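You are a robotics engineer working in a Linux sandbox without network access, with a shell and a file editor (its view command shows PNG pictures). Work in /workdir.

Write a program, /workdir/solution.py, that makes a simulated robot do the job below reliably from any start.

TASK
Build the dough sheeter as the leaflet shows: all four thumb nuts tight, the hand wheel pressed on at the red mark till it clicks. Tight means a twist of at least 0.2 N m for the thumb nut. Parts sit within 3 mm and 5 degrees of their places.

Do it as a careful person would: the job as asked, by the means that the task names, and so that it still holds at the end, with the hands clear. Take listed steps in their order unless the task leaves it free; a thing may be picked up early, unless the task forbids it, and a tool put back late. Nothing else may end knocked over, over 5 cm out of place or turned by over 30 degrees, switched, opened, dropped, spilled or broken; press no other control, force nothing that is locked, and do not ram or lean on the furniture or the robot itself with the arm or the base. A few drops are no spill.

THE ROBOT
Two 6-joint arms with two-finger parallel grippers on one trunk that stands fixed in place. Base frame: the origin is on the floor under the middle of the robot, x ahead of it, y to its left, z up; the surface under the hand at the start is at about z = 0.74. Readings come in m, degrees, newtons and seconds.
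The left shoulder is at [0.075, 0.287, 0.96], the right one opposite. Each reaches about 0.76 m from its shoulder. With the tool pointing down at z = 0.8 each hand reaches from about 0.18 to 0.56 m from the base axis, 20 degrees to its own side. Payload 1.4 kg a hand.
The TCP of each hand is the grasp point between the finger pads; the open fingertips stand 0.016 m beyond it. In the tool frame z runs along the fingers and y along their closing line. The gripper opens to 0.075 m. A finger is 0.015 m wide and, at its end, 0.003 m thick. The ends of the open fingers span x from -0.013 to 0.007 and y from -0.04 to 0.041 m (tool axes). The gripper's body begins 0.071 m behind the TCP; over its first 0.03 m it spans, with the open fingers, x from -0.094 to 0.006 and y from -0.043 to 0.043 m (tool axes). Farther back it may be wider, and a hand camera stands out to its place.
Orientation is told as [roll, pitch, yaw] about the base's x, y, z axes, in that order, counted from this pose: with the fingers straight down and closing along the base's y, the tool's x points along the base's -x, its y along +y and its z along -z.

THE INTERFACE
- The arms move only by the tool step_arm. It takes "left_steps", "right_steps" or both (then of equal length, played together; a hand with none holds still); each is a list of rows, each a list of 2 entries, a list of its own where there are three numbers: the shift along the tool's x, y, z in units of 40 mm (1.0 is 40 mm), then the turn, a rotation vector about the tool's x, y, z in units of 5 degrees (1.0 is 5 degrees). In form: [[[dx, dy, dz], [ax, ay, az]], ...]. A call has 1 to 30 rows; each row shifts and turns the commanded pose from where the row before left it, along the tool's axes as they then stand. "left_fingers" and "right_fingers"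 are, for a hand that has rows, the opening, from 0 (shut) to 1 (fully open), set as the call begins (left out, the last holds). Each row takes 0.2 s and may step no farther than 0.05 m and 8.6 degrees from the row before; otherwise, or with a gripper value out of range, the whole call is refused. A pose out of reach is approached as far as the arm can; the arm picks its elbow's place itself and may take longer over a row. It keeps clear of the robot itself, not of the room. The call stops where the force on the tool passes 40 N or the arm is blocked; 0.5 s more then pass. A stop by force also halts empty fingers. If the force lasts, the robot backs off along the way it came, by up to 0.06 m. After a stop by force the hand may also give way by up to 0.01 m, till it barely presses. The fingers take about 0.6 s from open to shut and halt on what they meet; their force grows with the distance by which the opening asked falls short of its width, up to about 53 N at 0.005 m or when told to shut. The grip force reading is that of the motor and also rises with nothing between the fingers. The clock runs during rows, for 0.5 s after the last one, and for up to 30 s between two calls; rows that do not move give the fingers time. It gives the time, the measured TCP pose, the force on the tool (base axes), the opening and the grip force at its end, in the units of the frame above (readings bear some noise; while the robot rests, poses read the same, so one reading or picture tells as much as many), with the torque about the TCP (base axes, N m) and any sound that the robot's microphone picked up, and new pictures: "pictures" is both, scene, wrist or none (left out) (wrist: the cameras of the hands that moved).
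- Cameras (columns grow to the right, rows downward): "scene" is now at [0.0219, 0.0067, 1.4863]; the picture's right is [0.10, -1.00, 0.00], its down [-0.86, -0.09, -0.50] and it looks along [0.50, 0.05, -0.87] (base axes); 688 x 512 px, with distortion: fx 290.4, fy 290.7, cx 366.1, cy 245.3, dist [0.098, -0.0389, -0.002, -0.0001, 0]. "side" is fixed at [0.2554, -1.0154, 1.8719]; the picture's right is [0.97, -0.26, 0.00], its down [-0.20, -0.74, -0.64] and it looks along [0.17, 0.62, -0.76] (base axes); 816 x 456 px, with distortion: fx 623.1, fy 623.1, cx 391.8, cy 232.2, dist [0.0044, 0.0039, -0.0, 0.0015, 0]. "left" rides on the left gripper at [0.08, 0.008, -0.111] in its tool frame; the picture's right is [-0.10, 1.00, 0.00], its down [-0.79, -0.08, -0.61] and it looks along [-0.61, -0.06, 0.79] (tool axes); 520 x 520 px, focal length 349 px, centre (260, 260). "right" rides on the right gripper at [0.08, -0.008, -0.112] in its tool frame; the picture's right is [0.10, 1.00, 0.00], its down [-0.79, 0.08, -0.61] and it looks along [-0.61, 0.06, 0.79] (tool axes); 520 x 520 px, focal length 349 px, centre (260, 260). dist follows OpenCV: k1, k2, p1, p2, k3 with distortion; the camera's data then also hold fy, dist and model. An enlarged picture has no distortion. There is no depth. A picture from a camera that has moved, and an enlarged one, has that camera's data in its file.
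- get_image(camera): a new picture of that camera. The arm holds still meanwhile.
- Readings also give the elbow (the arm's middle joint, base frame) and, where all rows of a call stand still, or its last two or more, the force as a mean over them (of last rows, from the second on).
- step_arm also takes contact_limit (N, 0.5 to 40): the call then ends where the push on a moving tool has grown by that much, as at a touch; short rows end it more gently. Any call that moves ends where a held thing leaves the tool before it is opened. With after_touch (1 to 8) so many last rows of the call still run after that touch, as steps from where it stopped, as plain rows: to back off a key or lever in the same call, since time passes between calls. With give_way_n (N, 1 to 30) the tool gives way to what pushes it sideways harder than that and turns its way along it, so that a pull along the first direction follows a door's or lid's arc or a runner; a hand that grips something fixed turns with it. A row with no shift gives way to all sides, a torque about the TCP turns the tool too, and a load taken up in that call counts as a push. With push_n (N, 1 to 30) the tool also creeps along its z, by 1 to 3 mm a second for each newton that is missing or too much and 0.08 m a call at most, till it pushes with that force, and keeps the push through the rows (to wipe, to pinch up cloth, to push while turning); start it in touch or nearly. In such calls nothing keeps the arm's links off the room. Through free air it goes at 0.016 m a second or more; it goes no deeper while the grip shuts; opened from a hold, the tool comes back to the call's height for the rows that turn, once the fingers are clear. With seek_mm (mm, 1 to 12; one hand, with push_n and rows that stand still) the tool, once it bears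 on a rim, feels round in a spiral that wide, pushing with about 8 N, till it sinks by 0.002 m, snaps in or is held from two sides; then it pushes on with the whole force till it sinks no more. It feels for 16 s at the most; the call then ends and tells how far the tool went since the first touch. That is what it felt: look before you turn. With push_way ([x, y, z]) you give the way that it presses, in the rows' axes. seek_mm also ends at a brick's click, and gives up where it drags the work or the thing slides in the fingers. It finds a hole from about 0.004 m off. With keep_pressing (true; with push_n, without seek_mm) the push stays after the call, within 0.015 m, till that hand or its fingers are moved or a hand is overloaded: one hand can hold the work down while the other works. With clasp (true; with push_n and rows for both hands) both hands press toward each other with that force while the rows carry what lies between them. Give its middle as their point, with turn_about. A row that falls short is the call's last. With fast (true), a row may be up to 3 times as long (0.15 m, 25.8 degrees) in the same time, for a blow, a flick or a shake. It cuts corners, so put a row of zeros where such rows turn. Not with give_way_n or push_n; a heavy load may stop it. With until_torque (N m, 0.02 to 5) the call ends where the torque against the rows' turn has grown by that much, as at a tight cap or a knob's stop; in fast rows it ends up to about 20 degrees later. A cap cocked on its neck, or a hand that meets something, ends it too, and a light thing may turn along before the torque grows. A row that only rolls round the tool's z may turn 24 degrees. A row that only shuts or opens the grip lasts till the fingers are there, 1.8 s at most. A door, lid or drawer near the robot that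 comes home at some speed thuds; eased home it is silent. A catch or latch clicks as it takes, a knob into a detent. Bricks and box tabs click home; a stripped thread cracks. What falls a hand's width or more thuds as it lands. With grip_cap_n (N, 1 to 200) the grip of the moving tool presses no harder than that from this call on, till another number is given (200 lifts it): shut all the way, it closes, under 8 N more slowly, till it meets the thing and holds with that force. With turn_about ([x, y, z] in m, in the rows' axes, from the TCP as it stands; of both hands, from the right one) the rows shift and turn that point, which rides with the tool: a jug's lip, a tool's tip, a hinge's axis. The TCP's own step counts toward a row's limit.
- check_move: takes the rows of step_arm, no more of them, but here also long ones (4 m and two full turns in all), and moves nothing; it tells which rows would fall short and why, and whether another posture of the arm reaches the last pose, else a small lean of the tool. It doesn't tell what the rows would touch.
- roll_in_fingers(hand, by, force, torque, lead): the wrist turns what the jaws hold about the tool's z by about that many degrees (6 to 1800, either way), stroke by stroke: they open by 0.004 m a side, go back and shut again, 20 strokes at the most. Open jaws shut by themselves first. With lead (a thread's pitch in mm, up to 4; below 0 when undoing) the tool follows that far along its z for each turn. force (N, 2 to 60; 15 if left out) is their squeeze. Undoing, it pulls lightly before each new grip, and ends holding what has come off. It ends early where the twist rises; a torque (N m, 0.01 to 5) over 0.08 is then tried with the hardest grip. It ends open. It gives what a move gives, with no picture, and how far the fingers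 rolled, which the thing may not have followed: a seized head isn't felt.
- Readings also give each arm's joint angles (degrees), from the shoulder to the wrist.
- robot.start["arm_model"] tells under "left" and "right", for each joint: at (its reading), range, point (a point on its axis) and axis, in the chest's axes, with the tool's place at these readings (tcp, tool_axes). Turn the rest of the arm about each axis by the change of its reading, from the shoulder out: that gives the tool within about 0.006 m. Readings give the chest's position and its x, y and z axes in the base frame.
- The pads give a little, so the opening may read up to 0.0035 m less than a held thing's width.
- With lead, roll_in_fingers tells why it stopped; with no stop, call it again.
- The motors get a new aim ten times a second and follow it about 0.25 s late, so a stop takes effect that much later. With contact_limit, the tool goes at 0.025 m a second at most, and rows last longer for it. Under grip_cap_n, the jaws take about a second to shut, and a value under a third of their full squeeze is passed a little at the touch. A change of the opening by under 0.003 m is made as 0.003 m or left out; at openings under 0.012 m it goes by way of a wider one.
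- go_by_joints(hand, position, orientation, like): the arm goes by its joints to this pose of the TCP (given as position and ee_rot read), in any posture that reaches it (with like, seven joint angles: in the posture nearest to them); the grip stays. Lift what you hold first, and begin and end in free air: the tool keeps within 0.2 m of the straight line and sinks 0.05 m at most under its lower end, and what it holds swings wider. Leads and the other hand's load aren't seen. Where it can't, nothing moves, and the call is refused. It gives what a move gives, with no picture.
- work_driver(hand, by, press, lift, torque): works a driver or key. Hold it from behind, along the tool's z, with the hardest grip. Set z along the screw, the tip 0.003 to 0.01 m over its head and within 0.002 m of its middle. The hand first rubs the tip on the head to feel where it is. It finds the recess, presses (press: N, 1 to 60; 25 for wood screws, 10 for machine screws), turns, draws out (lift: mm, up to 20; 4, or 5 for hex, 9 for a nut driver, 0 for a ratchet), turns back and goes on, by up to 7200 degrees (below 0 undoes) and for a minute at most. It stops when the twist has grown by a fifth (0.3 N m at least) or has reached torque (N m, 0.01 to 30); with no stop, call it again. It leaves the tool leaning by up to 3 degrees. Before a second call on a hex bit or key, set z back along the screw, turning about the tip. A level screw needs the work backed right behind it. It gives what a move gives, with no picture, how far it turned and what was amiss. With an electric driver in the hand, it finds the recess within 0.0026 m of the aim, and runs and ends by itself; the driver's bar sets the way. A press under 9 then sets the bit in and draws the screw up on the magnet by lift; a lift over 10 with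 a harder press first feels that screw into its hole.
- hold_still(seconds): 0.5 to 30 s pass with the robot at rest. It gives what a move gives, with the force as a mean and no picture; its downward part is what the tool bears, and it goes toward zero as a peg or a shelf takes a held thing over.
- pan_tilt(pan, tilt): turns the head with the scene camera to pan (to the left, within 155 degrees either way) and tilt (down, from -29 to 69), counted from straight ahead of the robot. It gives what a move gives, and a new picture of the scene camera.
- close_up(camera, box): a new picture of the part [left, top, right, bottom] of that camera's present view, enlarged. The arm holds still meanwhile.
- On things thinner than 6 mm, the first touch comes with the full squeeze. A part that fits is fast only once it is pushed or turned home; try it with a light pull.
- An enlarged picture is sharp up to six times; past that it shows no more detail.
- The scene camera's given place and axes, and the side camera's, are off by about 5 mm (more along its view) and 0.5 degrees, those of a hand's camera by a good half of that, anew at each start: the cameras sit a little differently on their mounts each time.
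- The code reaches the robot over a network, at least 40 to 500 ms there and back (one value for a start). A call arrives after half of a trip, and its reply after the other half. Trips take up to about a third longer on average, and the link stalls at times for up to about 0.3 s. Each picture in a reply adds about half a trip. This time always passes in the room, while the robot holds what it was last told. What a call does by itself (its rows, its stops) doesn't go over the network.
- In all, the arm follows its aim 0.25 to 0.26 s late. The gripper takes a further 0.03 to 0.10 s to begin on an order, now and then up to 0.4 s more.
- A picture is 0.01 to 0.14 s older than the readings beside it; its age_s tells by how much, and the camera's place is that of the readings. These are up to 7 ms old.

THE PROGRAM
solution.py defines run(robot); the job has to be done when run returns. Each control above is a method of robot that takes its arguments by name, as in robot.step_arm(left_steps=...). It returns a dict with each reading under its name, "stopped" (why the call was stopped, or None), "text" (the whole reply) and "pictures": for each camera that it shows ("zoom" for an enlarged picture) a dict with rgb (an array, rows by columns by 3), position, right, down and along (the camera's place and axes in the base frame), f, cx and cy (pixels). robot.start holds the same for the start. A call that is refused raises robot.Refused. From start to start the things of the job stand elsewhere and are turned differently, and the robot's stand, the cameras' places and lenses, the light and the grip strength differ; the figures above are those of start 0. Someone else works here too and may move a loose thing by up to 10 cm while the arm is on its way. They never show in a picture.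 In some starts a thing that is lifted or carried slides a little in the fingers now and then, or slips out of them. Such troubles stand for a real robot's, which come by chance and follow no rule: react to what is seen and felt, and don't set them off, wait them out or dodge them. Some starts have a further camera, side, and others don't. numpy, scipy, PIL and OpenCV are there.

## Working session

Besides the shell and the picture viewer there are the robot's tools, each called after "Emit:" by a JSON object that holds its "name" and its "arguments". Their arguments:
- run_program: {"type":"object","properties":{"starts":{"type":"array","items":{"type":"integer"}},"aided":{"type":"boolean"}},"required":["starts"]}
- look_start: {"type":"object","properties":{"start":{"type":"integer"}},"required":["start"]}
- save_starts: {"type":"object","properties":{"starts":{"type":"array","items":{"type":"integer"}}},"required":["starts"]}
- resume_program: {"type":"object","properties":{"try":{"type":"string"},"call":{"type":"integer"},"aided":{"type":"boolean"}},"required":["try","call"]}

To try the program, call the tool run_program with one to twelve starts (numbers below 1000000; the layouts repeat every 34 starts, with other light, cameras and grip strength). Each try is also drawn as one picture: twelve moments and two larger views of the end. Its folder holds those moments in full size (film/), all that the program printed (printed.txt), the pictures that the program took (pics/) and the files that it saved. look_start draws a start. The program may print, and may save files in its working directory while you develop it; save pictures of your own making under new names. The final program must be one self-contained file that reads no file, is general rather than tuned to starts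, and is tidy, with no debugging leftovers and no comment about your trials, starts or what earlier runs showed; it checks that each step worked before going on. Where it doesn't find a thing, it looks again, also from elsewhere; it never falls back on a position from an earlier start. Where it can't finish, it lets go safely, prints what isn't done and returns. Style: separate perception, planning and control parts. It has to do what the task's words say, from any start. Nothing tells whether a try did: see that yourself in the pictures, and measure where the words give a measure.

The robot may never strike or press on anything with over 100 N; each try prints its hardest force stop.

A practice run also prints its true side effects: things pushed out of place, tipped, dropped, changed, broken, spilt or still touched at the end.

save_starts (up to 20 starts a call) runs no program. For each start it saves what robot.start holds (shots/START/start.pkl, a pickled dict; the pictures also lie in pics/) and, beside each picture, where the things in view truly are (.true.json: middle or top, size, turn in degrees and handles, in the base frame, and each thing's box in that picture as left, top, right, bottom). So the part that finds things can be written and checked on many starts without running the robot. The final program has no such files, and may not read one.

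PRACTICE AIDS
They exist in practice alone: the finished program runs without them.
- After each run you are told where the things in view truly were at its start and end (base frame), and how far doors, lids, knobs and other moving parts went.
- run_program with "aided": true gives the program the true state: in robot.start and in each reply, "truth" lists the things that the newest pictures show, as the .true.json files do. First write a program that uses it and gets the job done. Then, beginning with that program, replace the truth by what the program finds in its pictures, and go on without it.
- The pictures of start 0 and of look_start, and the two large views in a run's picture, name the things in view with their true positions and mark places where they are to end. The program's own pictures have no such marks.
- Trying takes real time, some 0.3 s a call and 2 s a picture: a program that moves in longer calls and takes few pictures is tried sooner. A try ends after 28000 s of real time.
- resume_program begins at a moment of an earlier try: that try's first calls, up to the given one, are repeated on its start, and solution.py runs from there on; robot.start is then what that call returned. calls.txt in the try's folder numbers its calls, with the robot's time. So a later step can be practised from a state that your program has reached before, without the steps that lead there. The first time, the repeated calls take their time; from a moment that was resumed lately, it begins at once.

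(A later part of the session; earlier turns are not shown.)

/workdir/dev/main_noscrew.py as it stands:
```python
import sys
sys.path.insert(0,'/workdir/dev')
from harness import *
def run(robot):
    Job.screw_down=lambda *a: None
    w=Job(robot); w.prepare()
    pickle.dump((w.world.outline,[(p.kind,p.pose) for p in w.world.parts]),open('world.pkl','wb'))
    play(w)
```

```bash
cd /workdir; cat src/e_survey.py src/ee_hunt.py
```

```text
# ======================================================================================
# Perception: finding the parts on the table with the head camera
# ======================================================================================

# Colours as logarithms relative to the table's: brightness, red over green, blue over green; then their spreads.
COLOURS = {'table': ((0, 0, 0), (0.3, 0.05, 0.07)), 'white': ((0.3, -0.1, 0.22), (0.22, 0.07, 0.09)),
           'black': ((-1.1, -0.12, 0.25), (0.35, 0.1, 0.14)), 'wood': ((-0.15, 0.13, -0.17), (0.3, 0.06, 0.09)),
           'steel': ((-0.15, -0.11, 0.23), (0.3, 0.06, 0.08)), 'brass': ((-0.4, 0.16, -0.9), (0.5, 0.13, 0.3)),
           'red': ((-1.05, 0.8, 0.13), (0.5, 0.25, 0.2)), 'slate': ((-0.5, -0.18, 0.29), (0.25, 0.07, 0.09))}

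Look = collections.namedtuple('Look', 'colour length width top turn rest probes')
KNOB = (44, 0, 36, 'red')
LOOKS = {
    'base': Look('slate', 180, 260, 10, 360, 0, [(-65, -109, 10, 'red'), (0, 0, 10, 'slate'), (-65, 109, 10, 'slate')]),
    'guard': Look('red', 240, 84, 4, 180, 0, [(-80, 0, 4, 'red'), (0, 0, 27, 'black'), (80, 0, 4, 'red')]),
    'drive': Look('steel', 180, 40, 30, 360, 26, [(125, 0, 10, 'red'), (-60, 0, 19, 'steel')]),
    'plain': Look('steel', 180, 40, 30, 180, 26, [(0, 0, 19, 'steel')]),
    'board': Look('wood', 170, 58, 8, 180, 0, [(-30, 0, 8, 'wood'), (30, 0, 8, 'wood')]),
    'wheel': Look('black', 100, 100, 10, 360, 0, [(0, 0, 25, 'black'), KNOB, KNOB]),
    'block': Look('pale', 80, 26, 30, 180, 0, [(-15, 0, 36, 'white'), (15, 0, 36, 'white')]),
    'clamp': Look('black', 80, 24, 16, 180, 0, [(-12, 0, 16, 'black'), (12, 0, 16, 'black')]),
    'spacer': Look('brass', 80, 24, 8, 180, 0, [(-12, 0, 8, 'brass'), (12, 0, 8, 'brass')]),
    'nut': Look('brass', 27, 27, 10, 0, 0, [(0, 8.5, 14, 'brass'), (0, -8.5, 14, 'brass')]),
}
KIT = {'base': 1, 'guard': 1, 'drive': 1, 'plain': 1, 'board': 2, 'wheel': 1, 'block': 4, 'clamp': 2, 'spacer': 2, 'nut': 4}
FOUND_SHARE = 0.5


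class Survey:
    """The table as seen from above, put together from pictures that were taken from one place."""

    CELL = 2 * MM
    CORNER = np.array([0.1, -0.8])
    CELLS = (450, 880)

    def __init__(self, views, outline=None):
        self.views = views
        self.eye = views[0].pose[:3, 3]
        grid = np.moveaxis(np.indices(self.CELLS), 0, -1) * self.CELL + self.CORNER
        grid = np.dstack([grid, np.full(self.CELLS, TABLE_Z)])
        top, depth = np.zeros(grid.shape, np.float32), np.zeros(self.CELLS)
        for view in views:
            pixels = view.project(grid)
            inside = np.minimum(pixels, view.size - 1 - pixels).min(2) * view.shows(pixels)
            better = inside > depth
            top[better], depth[better] = view.sample(view.smooth, pixels)[better], inside[better]
        self.colours = self.classify(top, depth > 0)
        self.colours['pale'] = np.maximum.reduce([self.colours['white'], 0.8 * self.colours['steel'], 0.6 * self.colours['slate']])
        self.outline = self.table_outline() if outline is None else outline
        self.open = cv2.fillConvexPoly(np.zeros(self.CELLS, np.float32), self.cells_of(self.outline), 1)

    @staticmethod
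    def classify(top, seen):
        """How well each cell fits each of the colours."""
        logs = np.log(top + 4)
        tone = np.dstack([logs[..., 1], logs[..., 0] - logs[..., 1], logs[..., 2] - logs[..., 1]])
        warmth = tone[..., 1] - tone[..., 2]
        middle = np.median(tone[seen & (warmth > np.percentile(warmth[seen], 55))], 0)
        bare = (seen & (np.abs(tone - middle) < (0.7, 0.05, 0.08)).all(2)).astype(np.float32)
        weight = cv2.GaussianBlur(bare, (0, 0), 25)[..., None]
        tone -= (cv2.GaussianBlur(tone * bare[..., None], (0, 0), 25) + 1e-3 * middle) / (weight + 1e-3)
        return {name: (np.exp(-0.125 * (((tone - mean) / spread) ** 2).sum(2) ** 2) * seen).astype(np.float32)
                for name, (mean, spread) in COLOURS.items()}

    def cell_of(self, points):
        """The cell in which the camera sees these points."""
        k = (self.eye[2] - TABLE_Z) / (self.eye[2] - points[..., 2:])
        cell = (self.eye[:2] + k * (points[..., :2] - self.eye[:2]) - self.CORNER) / self.CELL
        return tuple(np.moveaxis(np.clip(np.rint(cell), 0, np.array(self.CELLS) - 1).astype(int), -1, 0))

    def place_of(self, cell, height):
        k = 1 - height / (self.eye[2] - TABLE_Z)
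        return self.eye[:2] + k * (np.array(cell) * self.CELL + self.CORNER - self.eye[:2])

    def cells_of(self, outline):
        return np.ascontiguousarray(np.rint((outline - self.CORNER) / self.CELL).astype(np.int32)[:, ::-1])

    def strike_out(self, shape, pose):
        """Leaves the cells that a known body covers out of further searches."""
        low, high = shape.low, np.minimum(shape.high, (1, 1, 12 * MM))
        rows, columns = self.cell_of(carry(pose, list(itertools.product(*zip(low, high)))))
        cv2.fillConvexPoly(self.open, cv2.convexHull(np.column_stack([columns, rows]).astype(np.int32)), 0)

    def stain(self, colour, bodies):
        """The cells on the table that show a colour which none of the bodies accounts for."""
        stain = self.colours[colour] * cv2.fillConvexPoly(np.zeros(self.CELLS, np.float32), self.cells_of(self.outline), 1)
        for shape, pose in bodies:
            cover = np.zeros(self.CELLS, np.uint8)
            cover[self.cell_of(carry(pose, shape.skin))] = 1
            cover = cv2.dilate(cover, np.ones((25 if shape is SHAPES['leaflet'] else 3,) * 2)) > 0
            stain[cover] = np.maximum(stain[cover] - 1.5 * self.colours[colour][cover].mean(), 0)
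        return stain

    def table_outline(self):
        bare = cv2.morphologyEx((self.colours['table'] > 0.4).astype(np.uint8), cv2.MORPH_OPEN, np.ones((5, 5)))
        outline = max(cv2.findContours(bare, cv2.RETR_EXTERNAL, cv2.CHAIN_APPROX_SIMPLE)[0], key=cv2.contourArea)
        return (cv2.convexHull(outline)[:, 0, ::-1] * self.CELL + self.CORNER).astype(np.float32)

    def best_view(self, point):
        def depth(view):
            pixel = view.project(point)
            return np.minimum(pixel, view.size - pixel).min()
        return max(self.views, key=depth)

    def patches(self, colour, kind, count):
        """The cells and yaws at which a patch of a kind's size stands out best in a map of its colour."""
        length, width = LOOKS[kind].length, LOOKS[kind].width
        reach = int((np.hypot(length, width) / 2 + 12) * MM / self.CELL)
        u, v = (np.indices((2 * reach + 1,) * 2) - reach) * self.CELL / MM
        best, way = np.full(self.CELLS, -1, np.float32), np.zeros(self.CELLS)
        for yaw in np.arange(0, 180 if length != width else 1, 9) * DEG:
            a, b = u * np.cos(yaw) + v * np.sin(yaw), v * np.cos(yaw) - u * np.sin(yaw)
            out = np.hypot(a, b) - length / 2 if length == width else np.maximum(abs(a) - length / 2, abs(b) - width / 2)
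            inner, band = (out < 0) & (out > (-12 if kind == 'wheel' else -1e3)), (out > 3) & (out < 12)
            score = cv2.filter2D(colour, -1, (inner / inner.sum() - 0.7 * band / band.sum()).astype(np.float32))
            way[score > best] = yaw
            best = np.maximum(best, score)
        found = []
        while len(found) < count and best.max() > 0.15:
            cell = np.unravel_index(np.argmax(best), self.CELLS)
            found.append((cell, way[cell]))
            cv2.circle(best, (int(cell[1]), int(cell[0])), int(max(width, 30) * 0.6 * MM / self.CELL), -1, -1)
        return found

    def colour_share(self, kind, pose):
        probes = LOOKS[kind].probes
        rows, columns = self.cell_of(carry(pose, np.array([p[:3] for p in probes]) * MM))
        return np.mean([self.colours[p[3]][max(r - 1, 0):r + 2, max(c - 1, 0):c + 2].max()
                        for p, r, c in zip(probes, rows, columns)])

    def settle(self, kind, guess, others, shift, turn):
        """Fits a part that lies near the guess; gives its pose and the share of its edges that the picture bears out."""
        view, bodies, pivot = self.best_view(guess[:3, 3]), [(SHAPES[kind], guess)], frame(guess[:3, 3])
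        size = np.linalg.norm(SHAPES[kind].high[:2])
        twists = twist_grid((shift, 2 * MM), (shift, 2 * MM), None, None, None, (turn, 2.5 * MM / size))
        results = []
        for start in search_twist(view, bodies, others, pivot, twists, 2, keep=2):
            fit = fit_edges([view], bodies, others, pivot, (0.01, 0.01, 0.003, 0.005, 0.005, 0.2 * (turn > 0)),
                            start=start, spreads=(3, 1.5))
            pose = fit.motion @ guess
            results.append((view.evidence((SHAPES[kind], pose), others), pose))
        share, pose = max(results, key=lambda r: r[0])
        on_ray = self.eye + (pose[:3, 3] - self.eye) * (self.eye[2] - guess[2, 3]) / (self.eye[2] - pose[2, 3])
        return share, shifted(frame(guess[:3, 3], rot_z(yaw_of(pose) - yaw_of(guess)) @ guess[:3, :3]), on_ray - guess[:3, 3])

    def find(self, kind, count, known):
        """Up to count parts of a kind that lie on the table clear of the known bodies, the surest first."""
        look = LOOKS[kind]
        results = []
        for cell, yaw in self.patches(self.colours[look.colour] * self.open, kind, count + 3):
            guesses = [flat(*self.place_of(cell, look.top * MM), yaw + turn * DEG, TABLE_Z + look.rest * MM)
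                       for turn in np.arange(0, max(look.turn, 1), 6 if kind == 'wheel' else 180)]
            if kind == 'wheel':
                guesses = [max(guesses, key=lambda pose: self.colour_share(kind, pose))]
            for guess in guesses:
                if not is_taken(guess, known):
                    share, pose = self.settle(kind, guess, known, 12 * MM, 14 * DEG * (look.turn > 0))
                    results.append((share * (0.3 + 0.7 * self.colour_share(kind, pose)), pose))
        found = []
        for share, pose in sorted(results, key=lambda r: -r[0]):
            if share > FOUND_SHARE and len(found) < count and not is_taken(pose, known + [(SHAPES[kind], p) for p in found]):
                found.append(pose)
                self.strike_out(SHAPES[kind], pose)
        return found

    def find_leaflet(self):
        """The leaflet is the large white stain on the table; the side of it that faces the robot is its foot."""
        stains = cv2.morphologyEx((self.colours['table'] < 0.3).astype(np.uint8) * self.open, cv2.MORPH_CLOSE, np.ones((5, 5)))
        count, labels = cv2.connectedComponents(cv2.morphologyEx(stains, cv2.MORPH_OPEN, np.ones((9, 9))).astype(np.uint8))
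        paper = np.bincount(labels.ravel(), (self.colours['white'] * self.open).ravel(), count)[1:]
        if count < 2 or paper.max() * self.CELL ** 2 < 0.015:
            return None
        points = np.argwhere(labels == np.argmax(paper) + 1) * self.CELL + self.CORNER
        results = []
        hull = cv2.approxPolyDP(cv2.convexHull(points.astype(np.float32)), 8 * MM, True)[:, 0]
        for a, b in zip(hull, np.roll(hull, 1, 0)):
            yaw = wrapped(np.arctan2(*(b - a)[::-1]) - np.pi / 2, np.pi)
            if abs(yaw) < 50 * DEG and np.linalg.norm(b - a) > 0.2 and (a + b)[0] / 2 < points[:, 0].mean():
                along = unit(b - a) * 0.21
                for middle in (a + along, b - along):
                    results.append(self.settle('leaflet', flat(*middle, yaw) @ LEAFLET_LEAN, (), 14 * MM, 2 * DEG))
        share, pose = max(results, key=lambda r: r[0], default=(0, None))
        if share < 0.3:
            return None
        self.strike_out(SHAPES['leaflet'], pose)
        return pose


def is_taken(pose, bodies):
    middle = pose[:3, 3] * (1, 1, 0) + (0, 0, max(pose[2, 3], TABLE_Z + 5 * MM))
    return any(shape.distance(carry(inverse(at), middle[None]))[0] < 6 * MM for shape, at in bodies)


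# ======================================================================================
# Perception: finding a part that may lie anywhere and any way up
# ======================================================================================

@functools.lru_cache(None)
def aspects(kind):
    """How a kind looks from directions some 15 degrees apart: a rotation that turns the direction onto -z, and the
    visible edges so turned, as points about the part's middle and tangents, with their whole length."""
    shape, found, seen = SHAPES[kind], [], np.zeros((1, 3))
    for k in np.arange(1000) + 0.5:
        way = rot_z(k * 2.39996) @ rot_y(np.arccos(1 - k / 500)) @ UP
        if (seen @ way).max() < np.cos(12 * DEG):
            seen = np.vstack([seen, ALIKE[kind][:, :3, :3] @ way])
            eye, rot = shape.middle + 0.5 * way, turn_between(way, -UP)
            points, tangents = shape.edges(eye)
            rows = np.flatnonzero(~shape.hides(eye, points) & (np.abs(tangents @ way) < 0.97))
            length = shape.spacing * np.sqrt(1 - (tangents[rows] @ way) ** 2).sum()
            rows = thinned(rows, 100)
            found.append((rot, (points[rows] - shape.middle) @ rot.T, tangents[rows] @ rot.T, length))
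    return found


# A guess at a part's pose: how well the pictures bear it out in all and from each place, and whence it was first seen.
Guess = collections.namedtuple('Guess', 'score shares pose eye')


class Hunt:
    """The search for one part, in pictures from more and more places."""

    def __init__(self, kind, last, known, hints):
        self.kind, self.shape, self.last, self.known = kind, SHAPES[kind], last, known
        self.surveys, self.guesses = [], [Guess(0, [], pose, None) for pose in hints]

    def middle(self, pose):
        return carry(pose, self.shape.middle)

    def remoteness(self, places):
        """0 near to where the part was last, 1 far from there."""
        return np.clip(np.linalg.norm(places - self.last[:2], axis=-1) / 0.2 - 0.75, 0, 1)

    def sunk(self, points, eye):
        """The shift along the line of sight that brings points from high up to where they bear on something."""
        ray = (points.mean(0) - eye) / (eye[2] - points[:, 2].mean())
        shifts = (points[:, 2].min() - TABLE_Z - np.linspace(0.13, 0, 66))[:, None] * ray
        cloud = (points + shifts[:, None]).reshape(-1, 3)
        inside = np.zeros(len(cloud), bool)
        for shape, pose in self.known:
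            local = carry(inverse(pose), cloud)
            near = np.flatnonzero(((local > shape.low) & (local < shape.high)).all(1))
            inside[near] |= shape.distance(local[near]) < -MM
        met = np.r_[inside.reshape(len(shifts), -1).mean(1) > 0.06, True]
        return shifts[max(np.argmax(met) - 1, 0)]

    def fresh_edges(self, view):
        """The view without the edges of the known bodies."""
        mask = view.blind.astype(np.uint8)
        for column, row in np.rint(view.project(view.visible_edges(self.known, (), 8000)[0])).astype(int).tolist():
            cv2.circle(mask, (column, row), 2, 1, -1)
        fresh = copy.copy(view)
        fresh.blind, fresh.maps = mask > 0, (None, None)
        return fresh

    def poses_near(self, view, point, count=10):
        """The poses about a point, of all orientations, whose edges fall best on the view's."""
        eye = view.pose[:3, 3]
        scale = view.f / np.linalg.norm(point - eye)
        maps = self.fresh_edges(view).edge_maps(2.5 * MM * scale)
        size = np.linalg.norm(self.shape.high - self.shape.low) / 2
        sight = turn_between(view.pose[:3, 2], unit(point - eye)) @ view.pose[:3, :3]
        turns = sight @ turns_about(2, np.linspace(0, 2 * np.pi, max(24, int(2 * np.pi * size / (7 * MM))), endpoint=False))
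        shifts = twist_grid(*[(min(0.6 * size, 24 * MM), 3 * MM)] * 2, *[None] * 4)[:, :3] @ sight.T
        steps = np.rint(view.project(point + shifts) - view.project(point)).astype(int)
        margin = np.abs(steps).max() + 1
        maps = np.pad(maps, ((0, 0), (2 * margin,) * 2, (2 * margin,) * 2))
        results = []
        for rot, points, tangents, length in aspects(self.kind):
            points = point + points @ turns.transpose(0, 2, 1)
            pixels = view.project(points)
            along = view.project(points + 1e-4 * tangents @ turns.transpose(0, 2, 1)) - pixels
            way = np.rint(np.arctan2(along[..., 1], along[..., 0]) / np.pi * 12 + 6).astype(int) % 12
            column, row = np.moveaxis(np.clip(np.rint(pixels), -margin, view.size + margin - 1).astype(int) + 2 * margin, -1, 0)
            cells = np.ravel_multi_index((way, row, column), maps.shape)
            scores = maps.ravel()[cells[:, None] + (steps @ (1, maps.shape[2]))[:, None]].mean(2) * np.sqrt(length)
            for turn in np.argsort(-scores.max(1))[:3]:
                pose = frame(point + shifts[scores[turn].argmax()], turns[turn] @ rot) @ frame(-self.shape.middle)
                results.append((scores[turn].max(), pose))
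        return self.distinct([pose for _, pose in sorted(results, key=lambda result: -result[0])], count, 20 * DEG)

    def distinct(self, poses, count, angle):
        """The first few of the poses that differ from each other by more than an angle, or a like distance."""
        chosen = []
        for pose in poses:
            alike = (pose @ ALIKE[self.kind])[:, :3, :3]
            if len(chosen) < count and all(np.linalg.norm(self.middle(pose) - self.middle(other)) > 0.03 * angle
                                           or (alike * other[:3, :3]).sum((1, 2)).max() < 1 + 2 * np.cos(angle) for other in chosen):
                chosen.append(pose)
        return chosen

    def views_of(self, pose, surveys):
        return [survey.best_view(self.middle(pose)) for survey in surveys]

    def fitted(self, pose, views, others):
        pivot = frame(self.middle(pose))
        return fit_edges(views, [(self.shape, pose)], others, pivot, [0.008] * 3 + [0.25] * 3, spreads=(6, 4, 2.5, 1.5)).motion @ pose

    def weighed(self, pose, eye, surveys):
        bodies = [(self.shape, pose)]
        hits, counts, whole = np.transpose([(*np.ravel(view.agreement(bodies, self.known)), len(view.outline_of(bodies, ())[0]))
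                                            for view in self.views_of(pose, surveys)])
        sunken = max(TABLE_Z - 4 * MM - carry(pose, self.shape.sparse_skin)[:, 2].min(), 0)
        doubt = 0.45 + sunken / 0.03 + 0.25 * self.remoteness(self.middle(pose)[:2])
        return Guess((hits - doubt * counts).sum(), np.where(counts > np.maximum(0.35 * whole, 20), hits / (counts + 5), np.nan), pose, eye)

    def seen_in(self, survey):
        """Guesses from the pictures of one place, at the stains of the part's colour."""
        guesses, stain = [], survey.stain(LOOKS[self.kind].colour, self.known)
        stain *= 1 - 0.5 * self.remoteness(survey.place_of(np.moveaxis(np.indices(stain.shape), 0, -1), 0.02))
        for cell, _ in survey.patches(stain, self.kind, 3):
            point = np.r_[survey.place_of(cell, 0.02), TABLE_Z + 0.02]
            point += self.sunk(point + 10 * MM * BALL, survey.eye)
            view = survey.best_view(point)
            for pose in self.poses_near(view, point):
                for others in ((), self.known):
                    pose = shifted(pose, self.sunk(carry(pose, thinned(self.shape.sparse_skin, 120)), survey.eye))
                    pose = self.fitted(pose, [view], others)
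                guesses.append(self.weighed(pose, survey.eye, [survey]))
        return self.best_of(guesses, 8)

    def best_of(self, guesses, count):
        guesses = sorted(guesses, key=lambda guess: -guess.score)
        poses = self.distinct([guess.pose for guess in guesses], count, 8 * DEG)
        return [guess for guess in guesses if any(guess.pose is pose for pose in poses)]

    def look_through(self, survey):
        """Takes in the pictures from one more place; each guess is slid along its line of sight to suit the others."""
        self.surveys.append(survey)
        results = []
        for guess in self.guesses + self.seen_in(survey):
            starts = [guess.pose]
            if guess.eye is not None:
                middle = self.middle(guess.pose)
                slides = np.outer(np.arange(-60, 61, 3) * MM, np.r_[unit(middle - guess.eye), 0, 0, 0])
                for view in self.views_of(guess.pose, [other for other in self.surveys if other.eye is not guess.eye]):
                    starts += [shifted(guess.pose, twist[:3]) for twist in search_twist(view, [(self.shape, guess.pose)], (), frame(middle), slides, 4, 1)]
            for pose in self.distinct(starts, 3, 8 * DEG):
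                results.append(self.weighed(self.fitted(pose, self.views_of(pose, self.surveys), self.known), guess.eye, self.surveys))
        self.guesses = self.best_of(results, 10)

    def lead(self):
        """The best guess that no picture speaks against."""
        return next((guess for guess in self.guesses if guess.score > 0 and np.any(guess.shares > 0.5)
                     and not np.any(guess.shares < 0.33)), None)

    def found(self):
        lead = self.lead()
        return lead is not None and np.sum(lead.shares > 0.5) > 1
```

```bash
cd /workdir; cat src/f_track.py; cat dev/mk.sh dev/lg.sh dev/cl.sh dev/ed.py dev/ov.py
```

```text
# ======================================================================================
# Perception: keeping track of the hands and the parts
# ======================================================================================

class ArmModel:
    """Where a tool truly is for given readings: a Kalman filter over the arm's errors, fed by the hand camera.

    The errors are: joint offsets (6), joint play (6), shift (3) and tilt (2) of the arm's root, twist of the tool (6).
    """

    PLAY = np.array([0.002, 0.002, 0.002, 0.003, 0.003, 0.005])
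    SIZES = np.r_[[0.022] * 6, PLAY, 0.012, 0.012, 0.006, [0.013] * 2, [0.0005] * 3, [0.003] * 3]

    def __init__(self, hand):
        self.hand = hand
        self.errors, self.covariance = np.zeros(len(self.SIZES)), np.diag(self.SIZES ** 2)

    @property
    def offsets(self):
        return self.errors[:6] + self.errors[6:12]

    @property
    def root(self):
        at = frame(arm_root(self.hand))
        return at @ twist_pose(np.r_[self.errors[12:17], 0]) @ inverse(at)

    def chain(self, q):
        chain, root = arm_chain(self.hand, q + self.offsets), self.root
        return Chain(root @ chain.tool @ twist_pose(self.errors[17:]), carry(root, chain.pivots), chain.axes @ root[:3, :3].T)

    def true_pose(self, q, read):
        return self.chain(q).tool @ inverse(arm_chain(self.hand, q).tool) @ read

    def joints_for(self, poses):
        """Joint readings for true tool poses, and the room that is left there: 0 at a limit, 1 or more at ease."""
        poses = inverse(self.root) @ poses @ inverse(twist_pose(self.errors[17:]))
        q, stretch = arm_joints(self.hand, poses)
        q = q - self.offsets
        angle = np.minimum(np.minimum(q - JOINT_LOW, JOINT_HIGH - q).min(-1), INWARD_SWING + SIDE[self.hand] * q[..., 0])
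        bend = (q[..., 2] - STRAIGHTEST_ELBOW) / (25 * DEG) + np.minimum(stretch, 0) / (25 * MM)
        return q, np.minimum.reduce([angle / (15 * DEG), bend, (body_clearance(poses) - 6 * MM) / (20 * MM)])

    def slopes(self, q, point):
        """How a frame at point that rides with the tool moves with each of the errors."""
        def turning(axes, about):
            return np.hstack([np.cross(axes, point - about), axes])

        chain = self.chain(q)
        joints, tool = turning(chain.axes, chain.pivots), chain.tool[:3, :3].T
        return np.vstack([joints, joints, np.eye(6)[:3], turning(np.eye(3)[:2], chain.pivots[0]),
                          np.hstack([tool, 0 * tool]), turning(tool, chain.tool[:3, 3])]).T

    def doubt(self, q, point):
        slopes = self.slopes(q, point)
        return slopes @ self.covariance @ slopes.T + np.diag(np.r_[[0.2 * MM] * 3, [0.04 * DEG] * 3] ** 2)

    def travel(self, angles):
        """The play of a joint is forgotten as that joint moves."""
        keep = np.ones(len(self.SIZES))
        keep[6:12] = np.exp(-np.abs(angles) / (25 * DEG) - 0.01)
        self.errors *= keep
        self.covariance = self.covariance * np.outer(keep, keep) + np.diag((1 - keep ** 2) * self.SIZES ** 2)

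    def loosen(self, by):
        """Admits that the arm may be bent by that many times its usual play."""
        self.covariance[6:12, 6:12] += np.diag((by * self.PLAY) ** 2)

    def learn(self, q, expected, seen, covariance):
        before = self.doubt(q, expected[:3, 3])
        gain = self.covariance @ self.slopes(q, expected[:3, 3]).T @ np.linalg.inv(before)
        self.errors += gain @ twist_between(expected, seen)
        self.covariance -= gain @ (before - covariance) @ gain.T


class Part:
    def __init__(self, kind, pose):
        self.kind, self.shape, self.pose = kind, SHAPES[kind], pose
        self.state = 'loose'  # or 'held', 'mounted', 'lost'
        self.failures = []

    @property
    def body(self):
        return self.shape, self.pose

    @property
    def at(self):
        return self.pose[:3, 3]

    @property
    def askew(self):
        """Tells if a loose part lies otherwise than upright on the table or in the cradle."""
        return self.pose[2, 2] < np.cos(2 * DEG) or abs(self.at[2] - TABLE_Z - LOOKS[self.kind].rest * MM) > 2.5 * MM

    def come_to_rest(self, pose):
        """Takes a pose as seen; one that is nearly flat on the table is made quite so."""
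        _, pose, level = nearest_rest(self.kind, pose)
        shift, turn = gap_between(pose, level)
        self.pose, self.state = level if shift < 4 * MM and turn < 6 * DEG else pose, 'loose'


class World:
    """All that stands on the table, as last seen."""

    def __init__(self, outline):
        self.outline, self.parts = outline, []

    def add(self, kind, pose):
        self.parts.append(Part(kind, pose))
        return self.parts[-1]

    def of_kind(self, kind, state=None):
        return [part for part in self.parts if part.kind == kind and state in (None, part.state)]

    @property
    def base(self):
        return self.of_kind('base')[0]

    def standing(self, but=None):
        return [part for part in self.parts if part.state in ('loose', 'mounted') and part is not but]

    def lost(self):
        return [part for part in self.parts if part.state == 'lost']

    def assembly(self):
        return [part for part in self.parts if part.state == 'mounted' or part.kind == 'base']

    def unseen(self):
        """For each kind of which not all parts have been seen yet, how many are wanting."""
        return {kind: count - len(self.of_kind(kind)) for kind, count in KIT.items() if len(self.of_kind(kind)) < count}


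def follow_assembly(world, survey):
    """Finds the base again, with all that is mounted on it, if it has been moved."""
    bodies, pivot = [part.body for part in world.assembly()], frame(world.base.at)
    view = survey.best_view(world.base.at)
    best = view.share(bodies, (), 2.5) + 0.12, np.eye(4)
    if best[0] < 0.62:
        twists = twist_grid(*[(0.12, 4 * MM)] * 2, None, None, None, (40 * DEG, 2 * DEG))
        for start in search_twist(view, bodies, (), pivot, twists, 4):
            motion = fit_edges(survey.views, bodies, (), pivot, (0.1, 0.1, 0, 0, 0, 0.5), start=start).motion
            moved = [(shape, motion @ pose) for shape, pose in bodies]
            share = survey.best_view(carry(motion, world.base.at)).share(moved, (), 2.5)
            best = max(best, (share, motion), key=lambda result: result[0])
    for part in world.assembly():
        part.pose = best[1] @ part.pose


def take_stock(world, survey):
    """Checks the loose parts against the head camera's pictures and looks for those not seen yet; gives the pictures' error."""
    world.outline, views = survey.outline, survey.views
    if world.of_kind('base'):
        follow_assembly(world, survey)
    for part in world.standing():
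        view = survey.best_view(part.at)
        hits, counts = view.agreement([part.body], [other.body for other in world.standing(but=part)], 3)
        if part.state == 'loose' and part.kind in ALIKE and hits[0] < 0.55 * (counts[0] - 10):
            part.state = 'lost'
        else:
            survey.strike_out(*part.body)
    known = world.standing()
    leaflet = None if world.of_kind('leaflet') else survey.find_leaflet()
    if leaflet is not None:
        world.add('leaflet', leaflet)
    for kind, count in world.unseen().items():
        for pose in survey.find(kind, count, [part.body for part in world.standing() if part.kind != 'cradle']):
            world.add(kind, pose)
    parts = world.standing()
    if not parts:
        return np.eye(4)
    slack = [np.zeros(6) if part in known else (0.01, 0.01, 0.01, 0.03, 0.03, 0.03) if part.kind == 'leaflet'
             else (0.01, 0.01, 0, 0, 0, 0.05) for part in parts]
    fit = fit_edges(views, [part.body for part in parts], (), views[0].pose, [0.005] * 3 + [0.009] * 3, slack, spreads=(3, 2, 1.3))
    for part, pose in zip(parts, fit.poses):
        part.pose = pose
    rollers = world.of_kind('plain', 'loose') + world.of_kind('drive', 'loose')
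    if len(rollers) == 2 and not world.of_kind('cradle'):
        world.add('cradle', flat(*np.mean([roller.at[:2] for roller in rollers], 0), yaw_of(rollers[1].pose)))
    return fit.motion


SLACK = {'loose': (0.7 * MM, 0.7 * MM, 0.1 * MM, 0, 0, 0.5 * DEG), 'mounted': (0.3 * MM, 0.3 * MM, 0.2 * MM, 0, 0, 0.2 * DEG)}
FOCUS_SLACK, ASKEW_SLACK = (1.5 * MM, 1.5 * MM, 0.2 * MM, 0, 0, 3 * DEG), (MM, MM, MM, 2 * DEG, 2 * DEG, 2 * DEG)
SMALL_SLIP = (MM, 0.4 * MM, MM, 0.5 * DEG, 1 * DEG, 0.5 * DEG)
FRESH_SLIP = (2 * MM, MM, 2 * MM, 3 * DEG, 4 * DEG, 3 * DEG)
WIDE_SLIP = (6 * MM, MM, 6 * MM, 2 * DEG, 15 * DEG, 2 * DEG)


def place_camera(view, parts, others, doubt, focus=None):
    """Corrects a view's pose, known within doubt, by the parts that it shows, and the pose of the part in focus.

    Afterwards view.shares tells how well each of these parts is borne out. Gives the fit, or None where there is none.
    """
    pivot = frame(view.pose[:3, 3])
    counts = np.bincount(view.visible_edges([p.body for p in parts], others, 1500)[2], minlength=len(parts))
    parts = [part for part, count in zip(parts, counts) if count >= 10]
    if not parts:
        return None
    bodies = [part.body for part in parts]
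    slack = [np.zeros(6) if part.kind == 'base' else SLACK[part.state] if part is not focus
             else ASKEW_SLACK if part.askew else FOCUS_SLACK for part in parts]

    def attempt(start, spreads, widen):
        fit = fit_edges([view], bodies, others, pivot, doubt * widen, slack, start, spreads)
        hits, counts = view.agreement([(shape, fit.motion @ at) for (shape, _), at in zip(bodies, fit.poses)], others)
        return hits.sum() / (counts.sum() + 10), fit, hits / (counts + 2), counts

    blur = np.sqrt(np.trace(doubt[3:, 3:]))
    results = [attempt(None, (4, 2, 1.3), 1)]
    if results[0][0] < 0.7 or blur > 0.9 * DEG:
        results.append(attempt(None, (12, 8, 5, 3, 1.5), 2))
    if blur > 0.9 * DEG or max(result[0] for result in results) < 0.45:
        twists = twist_grid(*[None] * 3, *[(np.clip(3.5 * blur, 3 * DEG, 9 * DEG), 0.9 * DEG)] * 3)
        results += [attempt(start, (8, 8, 5, 3, 1.5), 2) for start in search_twist(view, bodies, others, pivot, twists, 4)]
    share, fit, shares, counts = max(results, key=lambda result: result[0] + 0.03 * (result is results[0]))
    view.shares.update({part: s for part, s, count in zip(parts, shares, counts) if count >= 15})
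    if share < 0.45:
        return None
    view.pose = inverse(fit.motion) @ view.pose
    if view.shares.get(focus, 0) > FOUND_SHARE:
        focus.pose = fit.poses[parts.index(focus)]
    return fit


def look_around(view, part, others):
    """Searches the surroundings of a loose part's expected place for a pose that the view bears out better."""
    expected, pivot = part.pose, frame(part.at)
    turns = None if part.kind == 'nut' and not part.askew else (55 * DEG, 3 * MM / np.linalg.norm(part.shape.high[:2]))
    twists = twist_grid(*[(42 * MM, 3 * MM)] * 2, None, None, None, turns)
    for start in search_twist(view, [part.body], others, pivot, twists, 4):
        sizes = (0.03, 0.03, 0, 0, 0, 0.6 * bool(turns))
        pose = fit_edges([view], [(part.shape, expected)], others, pivot, sizes, start=start).motion @ expected
        share = view.share([(part.shape, pose)], others)
        if share > max(view.shares.get(part, 0) + 0.05, FOUND_SHARE + 0.1) and not is_taken(pose, others):
            view.shares[part], part.pose = share, pose


class HeadEye:
    """The head camera, whose error on its mount is learnt from the first survey."""

    DOUBT = np.diag(np.r_[[MM] * 3, [0.12 * DEG] * 3] ** 2)

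    def __init__(self):
        self.whole, self.error = None, np.eye(4)

    def box(self, point, half):
        """The part of the present picture around a point, as wide as the angle half to either side."""
        half = max(half * self.whole.f, self.whole.size[0] / 12) * self.whole.size / self.whole.size[0]
        middle = np.clip(self.whole.project(point), half, self.whole.size - half)
        return [int(v) for v in np.r_[middle - half, middle + half]]

    def view(self, picture, chains=()):
        """An enlarged picture, blind where the arms are."""
        view = View(picture)
        view.pose = self.whole.given @ self.error @ inverse(self.whole.given) @ view.given
        mask = np.zeros(view.blind.shape, np.uint8)
        for hand, chain, opening in chains:
            points = hand_points(hand, int(opening / MM))
            x, y, z = points.T
            groups = [(z > -0.058) & (y > 0), (z > -0.058) & (y < 0), (z < -0.056) & (x < 0.01), (z < -0.09) & (x > 0.06)]
            lumps = [carry(chain.tool, points[group]) for group in groups]
            lumps += [np.vstack([a + 0.05 * BALL, b + 0.05 * BALL]) for a, b in zip(chain.pivots[1:4], chain.pivots[2:5])]
            for lump in lumps:
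                cv2.fillConvexPoly(mask, cv2.convexHull(np.clip(view.project(lump), -1e4, 1e4).astype(np.int32)), 1)
        view.blind = mask > 0
        return view

    def correct(self, motion):
        self.error = inverse(self.whole.given) @ inverse(motion) @ self.whole.given @ self.error


class HandEye:
    """A hand camera: from its pictures come its own true place, that of the part in the hand and those of the others."""

    def __init__(self, hand, model, start):
        self.hand, self.model = hand, model
        self.told = inverse(read_pose(hand, start)) @ View(start['pictures'][hand]).given
        self.mount = self.told

    def view(self, reading):
        view = View(reading['pictures'][self.hand])
        view.joints, view.opening = read_joints(self.hand, reading), reading[self.hand + '_gripper_width']
        view.pose = self.model.true_pose(view.joints, view.given @ inverse(self.told)) @ self.mount
        return view

    def calibrate(self, readings):
        """Finds how the camera sits on its mount from the outlines of the open fingers."""
        views = [self.view(reading) for reading in readings]
        for view in views:
            view.pose = self.told
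        fingers = [(finger_outlines(views[0].opening), np.eye(4))]
        starts = search_twist(views[0], fingers, (), self.told, twist_grid(*[(5 * MM, MM)] * 2, (9 * MM, 1.5 * MM), *[None] * 3), 2)
        fits = [fit_edges(views, fingers, (), self.told, (0.002, 0.002, 0.004, 0.004, 0.004, 0.004), start=start) for start in starts]
        best = max(fits, key=lambda fit: sum(view.share([(fingers[0][0], fit.motion)]) for view in views))
        self.mount = inverse(best.motion) @ self.told

    def hide_hand(self, view):
        def pixels(points):
            return np.rint(view.pixels(carry(inverse(self.mount), points))).astype(np.int32)

        mask = np.zeros(view.blind.shape, np.uint8)
        edge = pixels(SLIDE_EDGE)
        shapes = [pixels(finger) for finger in both_fingers(FINGER_OUTER[::-1] + FINGER_INNER + FINGER_ROOT, view.opening)]
        for shape in shapes + [np.vstack([edge, edge[::-1] + (0, 400)]).astype(np.int32)]:
            cv2.fillPoly(mask, [shape], 1)
        view.blind = cv2.dilate(mask, np.ones((7, 7))) > 0

    def locate(self, view, parts, others, focus=None):
        """Finds the camera's place among the parts, and with it the place of the part in focus; tells if that worked."""
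        expected = view.pose
        placing = place_camera(view, parts, others, self.model.doubt(view.joints, expected[:3, 3]), focus)
        if placing:
            self.model.learn(view.joints, expected, view.pose, placing.covariance)
        return placing is not None

    def weigh_grip(self, views, part, grip, others, sigma):
        """The pose of a held part in the tool's frame, starting from grip, and how well the pictures bear it out."""
        tool = views[0].pose @ inverse(self.mount)
        bodies, pivot = [(part.shape, tool @ grip)], tool @ frame((0, 0, 6 * MM))

        def attempt(start, sizes):
            pose = fit_edges(views, bodies, others, pivot, sizes, start=start, spreads=(4, 2, 1.3)).motion @ tool @ grip
            hits, counts = np.sum([view.agreement([(part.shape, pose)], others) for view in views], 0).ravel()
            return hits / (counts + 5), inverse(tool) @ pose

        results = [attempt(None, sigma)]
        if results[0][0] < 0.68:
            twists = twist_grid((9 * MM, 1.5 * MM), None, (9 * MM, 1.5 * MM), None, (21 * DEG, 1.5 * DEG), None)
            for start in search_twist(views[0], bodies, others, pivot, twists, 2):
                share, found = attempt(start, WIDE_SLIP)
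                results.append((share - 0.06, found))
        return max(results, key=lambda result: result[0])
#!/bin/bash
# mk.sh RUN CK END : resume script
R=$(ls -d /workdir/runs/$1* | head -1)
cat > /workdir/solution.py <<F
import sys
sys.path.insert(0,'/workdir/dev')
from harness import *
def run(robot):
    play(load(robot,'$R/ck_$2.pkl'),$2,$3)
F
echo $(basename $R) $(grep "CHECKPOINT $2 " $R/log.txt | head -1)
#!/bin/bash
# lg.sh RUN FROM TO : compact log between two patterns
R=$(ls -d /workdir/runs/$1* -d | head -1)
awk -v a="$2" -v b="$3" '$0~a{p=1} p{print} p&&b!=""&&$0~b&&$0!~a{exit}' $R/log.txt | sed -E "s/ ray\[[^]]*\]//; s/ low: *$//; s/'//g; s/(left|right)_fingers/f/; s/  +/ /g; s/-0\.0\b/0/g; s/\b0\.0\b/0/g" | sed -E "s/ \\{.(left|right) joints allow.*//" | cut -c1-${4:-190}
#!/bin/bash
# cl.sh RUN FROM TO : only the contact moves
dev/lg.sh $1 "$2" "$3" 260 | grep -E -A2 "contact_limit" | grep -v "^--" | sed -E 's/ low:.*//; s/contact_limit=[0-9]*//; s/stopped in.*/STOP/; s/T \[[^]]*\]//; s/glide.*left/left/; s/ tool\[[^]]*\]\[[^]]*\]//; s/(grip[0-9.]*)\[[^]]*\]\[[^]]*\]/\1/' | paste - - - | tr -s ' \t' ' '
def sub(path,a,b):
    path='/workdir/src/'+[f for f in __import__('os').listdir('/workdir/src') if f.startswith(path)][0] if '/' not in path else path
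    s=open(path).read(); assert s.count(a)==1,(path,s.count(a),a); open(path,'w').write(s.replace(a,b))
def between(path,a,b,new):
    path='/workdir/src/'+[f for f in __import__('os').listdir('/workdir/src') if f.startswith(path)][0] if '/' not in path else path
    s=open(path).read(); assert s.count(a)==1,(path,s.count(a),a); i=s.index(a); j=s.index(b,i+1) if b else len(s); open(path,'w').write(s[:i]+new+s[j:])
import sys,cv2,glob
from sheet import sheet
d=sorted(glob.glob('/workdir/runs/'+sys.argv[1]+'*'))[0]; a=sys.argv[2:]
ims=[cv2.imread(f'{d}/ov/{int(k):03d}.jpg')[:800,120:920,::-1] if k.isdigit() else cv2.imread(f'{d}/{k}')[...,::-1] for k in a]
sheet(ims,a,min(len(a),3) if len(a)!=4 else 2,{1:800,2:700,4:560}.get(len(a),480))
```

```bash
cd /workdir; cp -r src /tmp/src_v5; cat > dev/build.py <<'E'
import glob
open('/workdir/solution.py','w').write(''.join(open(f).read() for f in sorted(glob.glob('/workdir/src/*.py'))))
E
cp dev/main_noscrew.py solution.py
```

```text
(no output)
```

Emit:
{"name": "run_program", "arguments": {"starts": [1,12,2,5], "aided": true}}

```text
start 1: the program ran to its end; ended at 1010 s after 716 calls; force stops 0; side effects: none; picture: runs/029_start1/film.png
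truly, at the start (base frame, m): sheeter base middle [0.45, 0.12, 0.804], turned -90.0 degrees; bearing block middle [0.31, -0.035, 0.758], turned -28.0 degrees; bearing block middle [0.428, -0.349, 0.758], turned 9.0 degrees; bearing block middle [0.348, -0.217, 0.758], turned 101.0 degrees; bearing block middle [0.484, -0.049, 0.758], turned -85.0 degrees; gap spacer middle [0.479, -0.109, 0.744], turned -71.0 degrees; clamp bar middle [0.463, -0.195, 0.748], turned -64.0 degrees; dough board middle [0.604, 0.2, 0.749], turned -98.0 degrees; gap spacer middle [0.526, -0.323, 0.744], turned -53.0 degrees; clamp bar middle [0.354, -0.342, 0.748], turned 61.0 degrees; dough board middle [0.602, -0.063, 0.749], turned -86.0 degrees; plain roller middle [0.475, 0.441, 0.766], turned -88.0 degrees; drive roller middle [0.492, 0.364, 0.766], turned -88.0 degrees; roller guard middle [0.498, 0.59, 0.754], turned 156.0 degrees; thumb nut middle [0.328, 0.288, 0.747], turned -71.0 degrees; thumb nut middle [0.32, 0.095, 0.747], turned 163.0 degrees
truly, at the end (base frame, m): sheeter base middle [0.45, 0.12, 0.804], turned -90.0 degrees; bearing block middle [0.45, 0.225, 0.77], turned 90.0 degrees; bearing block middle [0.45, 0.015, 0.814], turned 90.0 degrees; bearing block middle [0.45, 0.015, 0.77], turned 90.0 degrees; bearing block middle [0.45, 0.226, 0.814], turned -90.0 degrees; gap spacer middle [0.45, 0.225, 0.792], turned -90.0 degrees; clamp bar middle [0.45, 0.226, 0.84], turned -90.0 degrees; dough board middle [0.506, 0.121, 0.801], turned 90.0 degrees; gap spacer middle [0.45, 0.015, 0.792], turned -90.0 degrees; clamp bar middle [0.45, 0.015, 0.84], turned 90.0 degrees; dough board middle [0.394, 0.119, 0.801], turned -90.0 degrees; plain roller middle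 [0.45, 0.12, 0.78], turned 180.0 degrees; drive roller middle [0.449, 0.108, 0.824], turned -180.0 degrees; roller guard middle [0.449, 0.119, 0.862], turned 90.0 degrees; thumb nut middle [0.422, 0.015, 0.867], turned -56.0 degrees; thumb nut middle [0.478, 0.015, 0.867], turned 164.0 degrees
gap spacer away from the red mark: the part is not in its seat
gap spacer at the red mark: the part slipped out of the fingers
gap spacer at the red mark: the part is not where it was
thumb nut 3: the hand does not get to the part
hand wheel: the part slipped out of the fingers
ALL DONE
calls 716 real 1481 s

start 12: the program ran to its end; ended at 975 s after 581 calls; force stops 0; side effects: none; picture: runs/029_start12/film.png
truly, at the start (base frame, m): sheeter base middle [0.44, 0.113, 0.804], turned -81.0 degrees; bearing block middle [0.282, 0.014, 0.758], turned -3.0 degrees; bearing block middle [0.302, -0.1, 0.758], turned -4.0 degrees; bearing block middle [0.287, -0.303, 0.758], turned 13.0 degrees; bearing block middle [0.387, -0.234, 0.758], turned -88.0 degrees; gap spacer middle [0.403, -0.101, 0.744], turned -83.0 degrees; clamp bar middle [0.37, -0.314, 0.748], turned -54.0 degrees; dough board middle [0.593, 0.223, 0.749], turned -90.0 degrees; gap spacer middle [0.381, -0.168, 0.744], turned -113.0 degrees; clamp bar middle [0.5, -0.295, 0.748], turned 83.0 degrees; dough board middle [0.6, 0.025, 0.749], turned -90.0 degrees; plain roller middle [0.468, 0.447, 0.766], turned -88.0 degrees; drive roller middle [0.486, 0.37, 0.766], turned -88.0 degrees; roller guard middle [0.567, 0.597, 0.754], turned 9.0 degrees; thumb nut middle [0.278, 0.351, 0.747], turned 107.0 degrees; thumb nut middle [0.287, 0.264, 0.747], turned 62.0 degrees
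truly, at the end (base frame, m): sheeter base middle [0.439, 0.113, 0.804], turned -81.0 degrees; bearing block middle [0.424, 0.217, 0.77], turned 99.0 degrees; bearing block middle [0.456, 0.009, 0.77], turned -82.0 degrees; bearing block middle [0.455, 0.009, 0.814], turned 99.0 degrees; bearing block middle [0.424, 0.217, 0.814], turned -81.0 degrees; gap spacer middle [0.424, 0.217, 0.792], turned -81.0 degrees; clamp bar middle [0.424, 0.217, 0.84], turned -82.0 degrees; dough board middle [0.495, 0.12, 0.801], turned -82.0 degrees; gap spacer middle [0.455, 0.009, 0.792], turned -81.0 degrees; clamp bar middle [0.455, 0.009, 0.84], turned 99.0 degrees; dough board middle [0.384, 0.104, 0.801], turned -82.0 degrees; plain roller middle [0.439, 0.114, 0.78], turned -171.0 degrees; drive roller middle [0.441, 0.1, 0.824], turned -172.0 degrees; roller guard middle [0.438, 0.113, 0.862], turned -82.0 degrees; thumb nut middle [0.452, 0.221, 0.867], turned 116.0 degrees; thumb nut middle [0.427, 0.005, 0.867], turned 41.0 degrees
thumb nut 3: the hand does not get to the part
ALL DONE
calls 581 real 1305 s

start 2: the program ran to its end; ended at 1513 s after 833 calls; force stops 1, the hardest at 44 N; side effects: none; picture: runs/029_start2/film.png
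truly, at the start (base frame, m): sheeter base middle [0.45, 0.22, 0.804], turned -90.0 degrees; bearing block middle [0.51, -0.25, 0.758], turned -121.0 degrees; bearing block middle [0.312, 0.003, 0.758], turned 152.0 degrees; bearing block middle [0.428, -0.325, 0.758], turned -170.0 degrees; bearing block middle [0.3, -0.097, 0.758], turned -28.0 degrees; gap spacer middle [0.731, -0.036, 0.744], turned -169.0 degrees; clamp bar middle [0.411, 0.05, 0.748], turned -97.0 degrees; dough board middle [0.61, 0.23, 0.749], turned 82.0 degrees; gap spacer middle [0.433, -0.052, 0.744], turned -30.0 degrees; clamp bar middle [0.387, -0.161, 0.748], turned -2.0 degrees; dough board middle [0.57, 0.02, 0.749], turned -173.0 degrees; plain roller middle [0.452, 0.493, 0.766], turned -88.0 degrees; drive roller middle [0.47, 0.415, 0.766], turned -88.0 degrees; roller guard middle [0.506, 0.622, 0.754], turned -178.0 degrees; thumb nut middle [0.308, 0.354, 0.747], turned 72.0 degrees; thumb nut middle [0.292, 0.278, 0.747], turned -129.0 degrees
truly, at the end (base frame, m): sheeter base middle [0.44, 0.222, 0.804], turned -94.0 degrees; bearing block middle [0.448, 0.328, 0.814], turned 86.0 degrees; bearing block middle [0.449, 0.327, 0.77], turned -94.0 degrees; bearing block middle [0.433, 0.117, 0.814], turned -94.0 degrees; bearing block middle [0.433, 0.118, 0.77], turned 86.0 degrees; gap spacer middle [0.432, 0.118, 0.792], turned -94.0 degrees; clamp bar middle [0.432, 0.117, 0.84], turned -94.0 degrees; dough board middle [0.384, 0.227, 0.801], turned 85.0 degrees; gap spacer middle [0.449, 0.327, 0.792], turned -94.0 degrees; clamp bar middle [0.448, 0.328, 0.84], turned 86.0 degrees; dough board middle [0.496, 0.218, 0.801], turned 86.0 degrees; plain roller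 middle [0.441, 0.224, 0.78], turned 176.0 degrees; drive roller middle [0.439, 0.21, 0.824], turned 175.0 degrees; roller guard middle [0.441, 0.221, 0.862], turned 86.0 degrees; thumb nut middle [0.404, 0.12, 0.867], turned 24.0 degrees; thumb nut middle [0.476, 0.325, 0.867], turned 136.0 degrees
gap spacer away from the red mark: the part is not in its seat
thumb nut 4: the part does not go in
thumb nut 4: the hand met something
ALL DONE
calls 833 real 2403 s

start 5: the program ran to its end; ended at 792 s after 446 calls; force stops 0; side effects: sh spacer1 is still touched; picture: runs/029_start5/film.png
truly, at the start (base frame, m): sheeter base middle [0.512, 0.187, 0.804], turned -91.0 degrees; bearing block middle [0.351, -0.066, 0.758], turned -13.0 degrees; bearing block middle [0.385, -0.302, 0.758], turned -124.0 degrees; bearing block middle [0.391, -0.186, 0.758], turned -101.0 degrees; bearing block middle [0.375, -0.235, 0.758], turned -88.0 degrees; gap spacer middle [0.518, -0.179, 0.744], turned -135.0 degrees; clamp bar middle [0.485, -0.086, 0.748], turned 81.0 degrees; dough board middle [0.65, 0.235, 0.749], turned -90.0 degrees; gap spacer middle [0.758, -0.133, 0.744], turned 9.0 degrees; clamp bar middle [0.498, -0.014, 0.748], turned -78.0 degrees; dough board middle [0.656, 0.029, 0.749], turned -85.0 degrees; plain roller middle [0.508, 0.456, 0.766], turned -91.0 degrees; drive roller middle [0.522, 0.378, 0.766], turned -91.0 degrees; roller guard middle [0.537, 0.634, 0.754], turned 15.0 degrees; thumb nut middle [0.36, 0.273, 0.747], turned -5.0 degrees; thumb nut middle [0.379, 0.218, 0.747], turned 22.0 degrees
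truly, at the end (base frame, m): sheeter base middle [0.512, 0.187, 0.804], turned -91.0 degrees; bearing block middle [0.515, 0.292, 0.77], turned 89.0 degrees; bearing block middle [0.385, -0.302, 0.758], turned -124.0 degrees; bearing block middle [0.51, 0.082, 0.77], turned -91.0 degrees; bearing block middle [0.375, -0.235, 0.758], turned -88.0 degrees; gap spacer middle [0.514, 0.292, 0.792], turned -91.0 degrees; clamp bar middle [0.485, -0.086, 0.748], turned 81.0 degrees; dough board middle [0.457, 0.188, 0.801], turned -91.0 degrees; gap spacer middle [0.448, 0.112, 1.041], turned 88.0 degrees; clamp bar middle [0.498, -0.014, 0.748], turned -78.0 degrees; dough board middle [0.568, 0.187, 0.801], turned -91.0 degrees; plain roller middle [0.513, 0.188, 0.78], turned 179.0 degrees; drive roller middle [0.522, 0.378, 0.766], turned -91.0 degrees; roller guard middle [0.537, 0.634, 0.754], turned 15.0 degrees; thumb nut middle [0.36, 0.273, 0.747], turned -5.0 degrees; thumb nut middle [0.379, 0.218, 0.747], turned 22.0 degrees
far dough board: the part does not sit right in the hand
gap spacer at the red mark: the part is not in its seat
gap spacer at the red mark: the base is not where it was
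gap spacer at the red mark: there is no clear way for the arm
gap spacer at the red mark: there is no clear way for the arm
gap spacer at the red mark: there is no clear way for the arm
gap spacer at the red mark: there is no clear way for the arm
gap spacer at the red mark: there is no clear way for the arm
gap spacer at the red mark: there is no clear way for the arm
FAILED 6 gap spacer at the red mark
withdraw there is no clear way for the arm
calls 446 real 990 s
```

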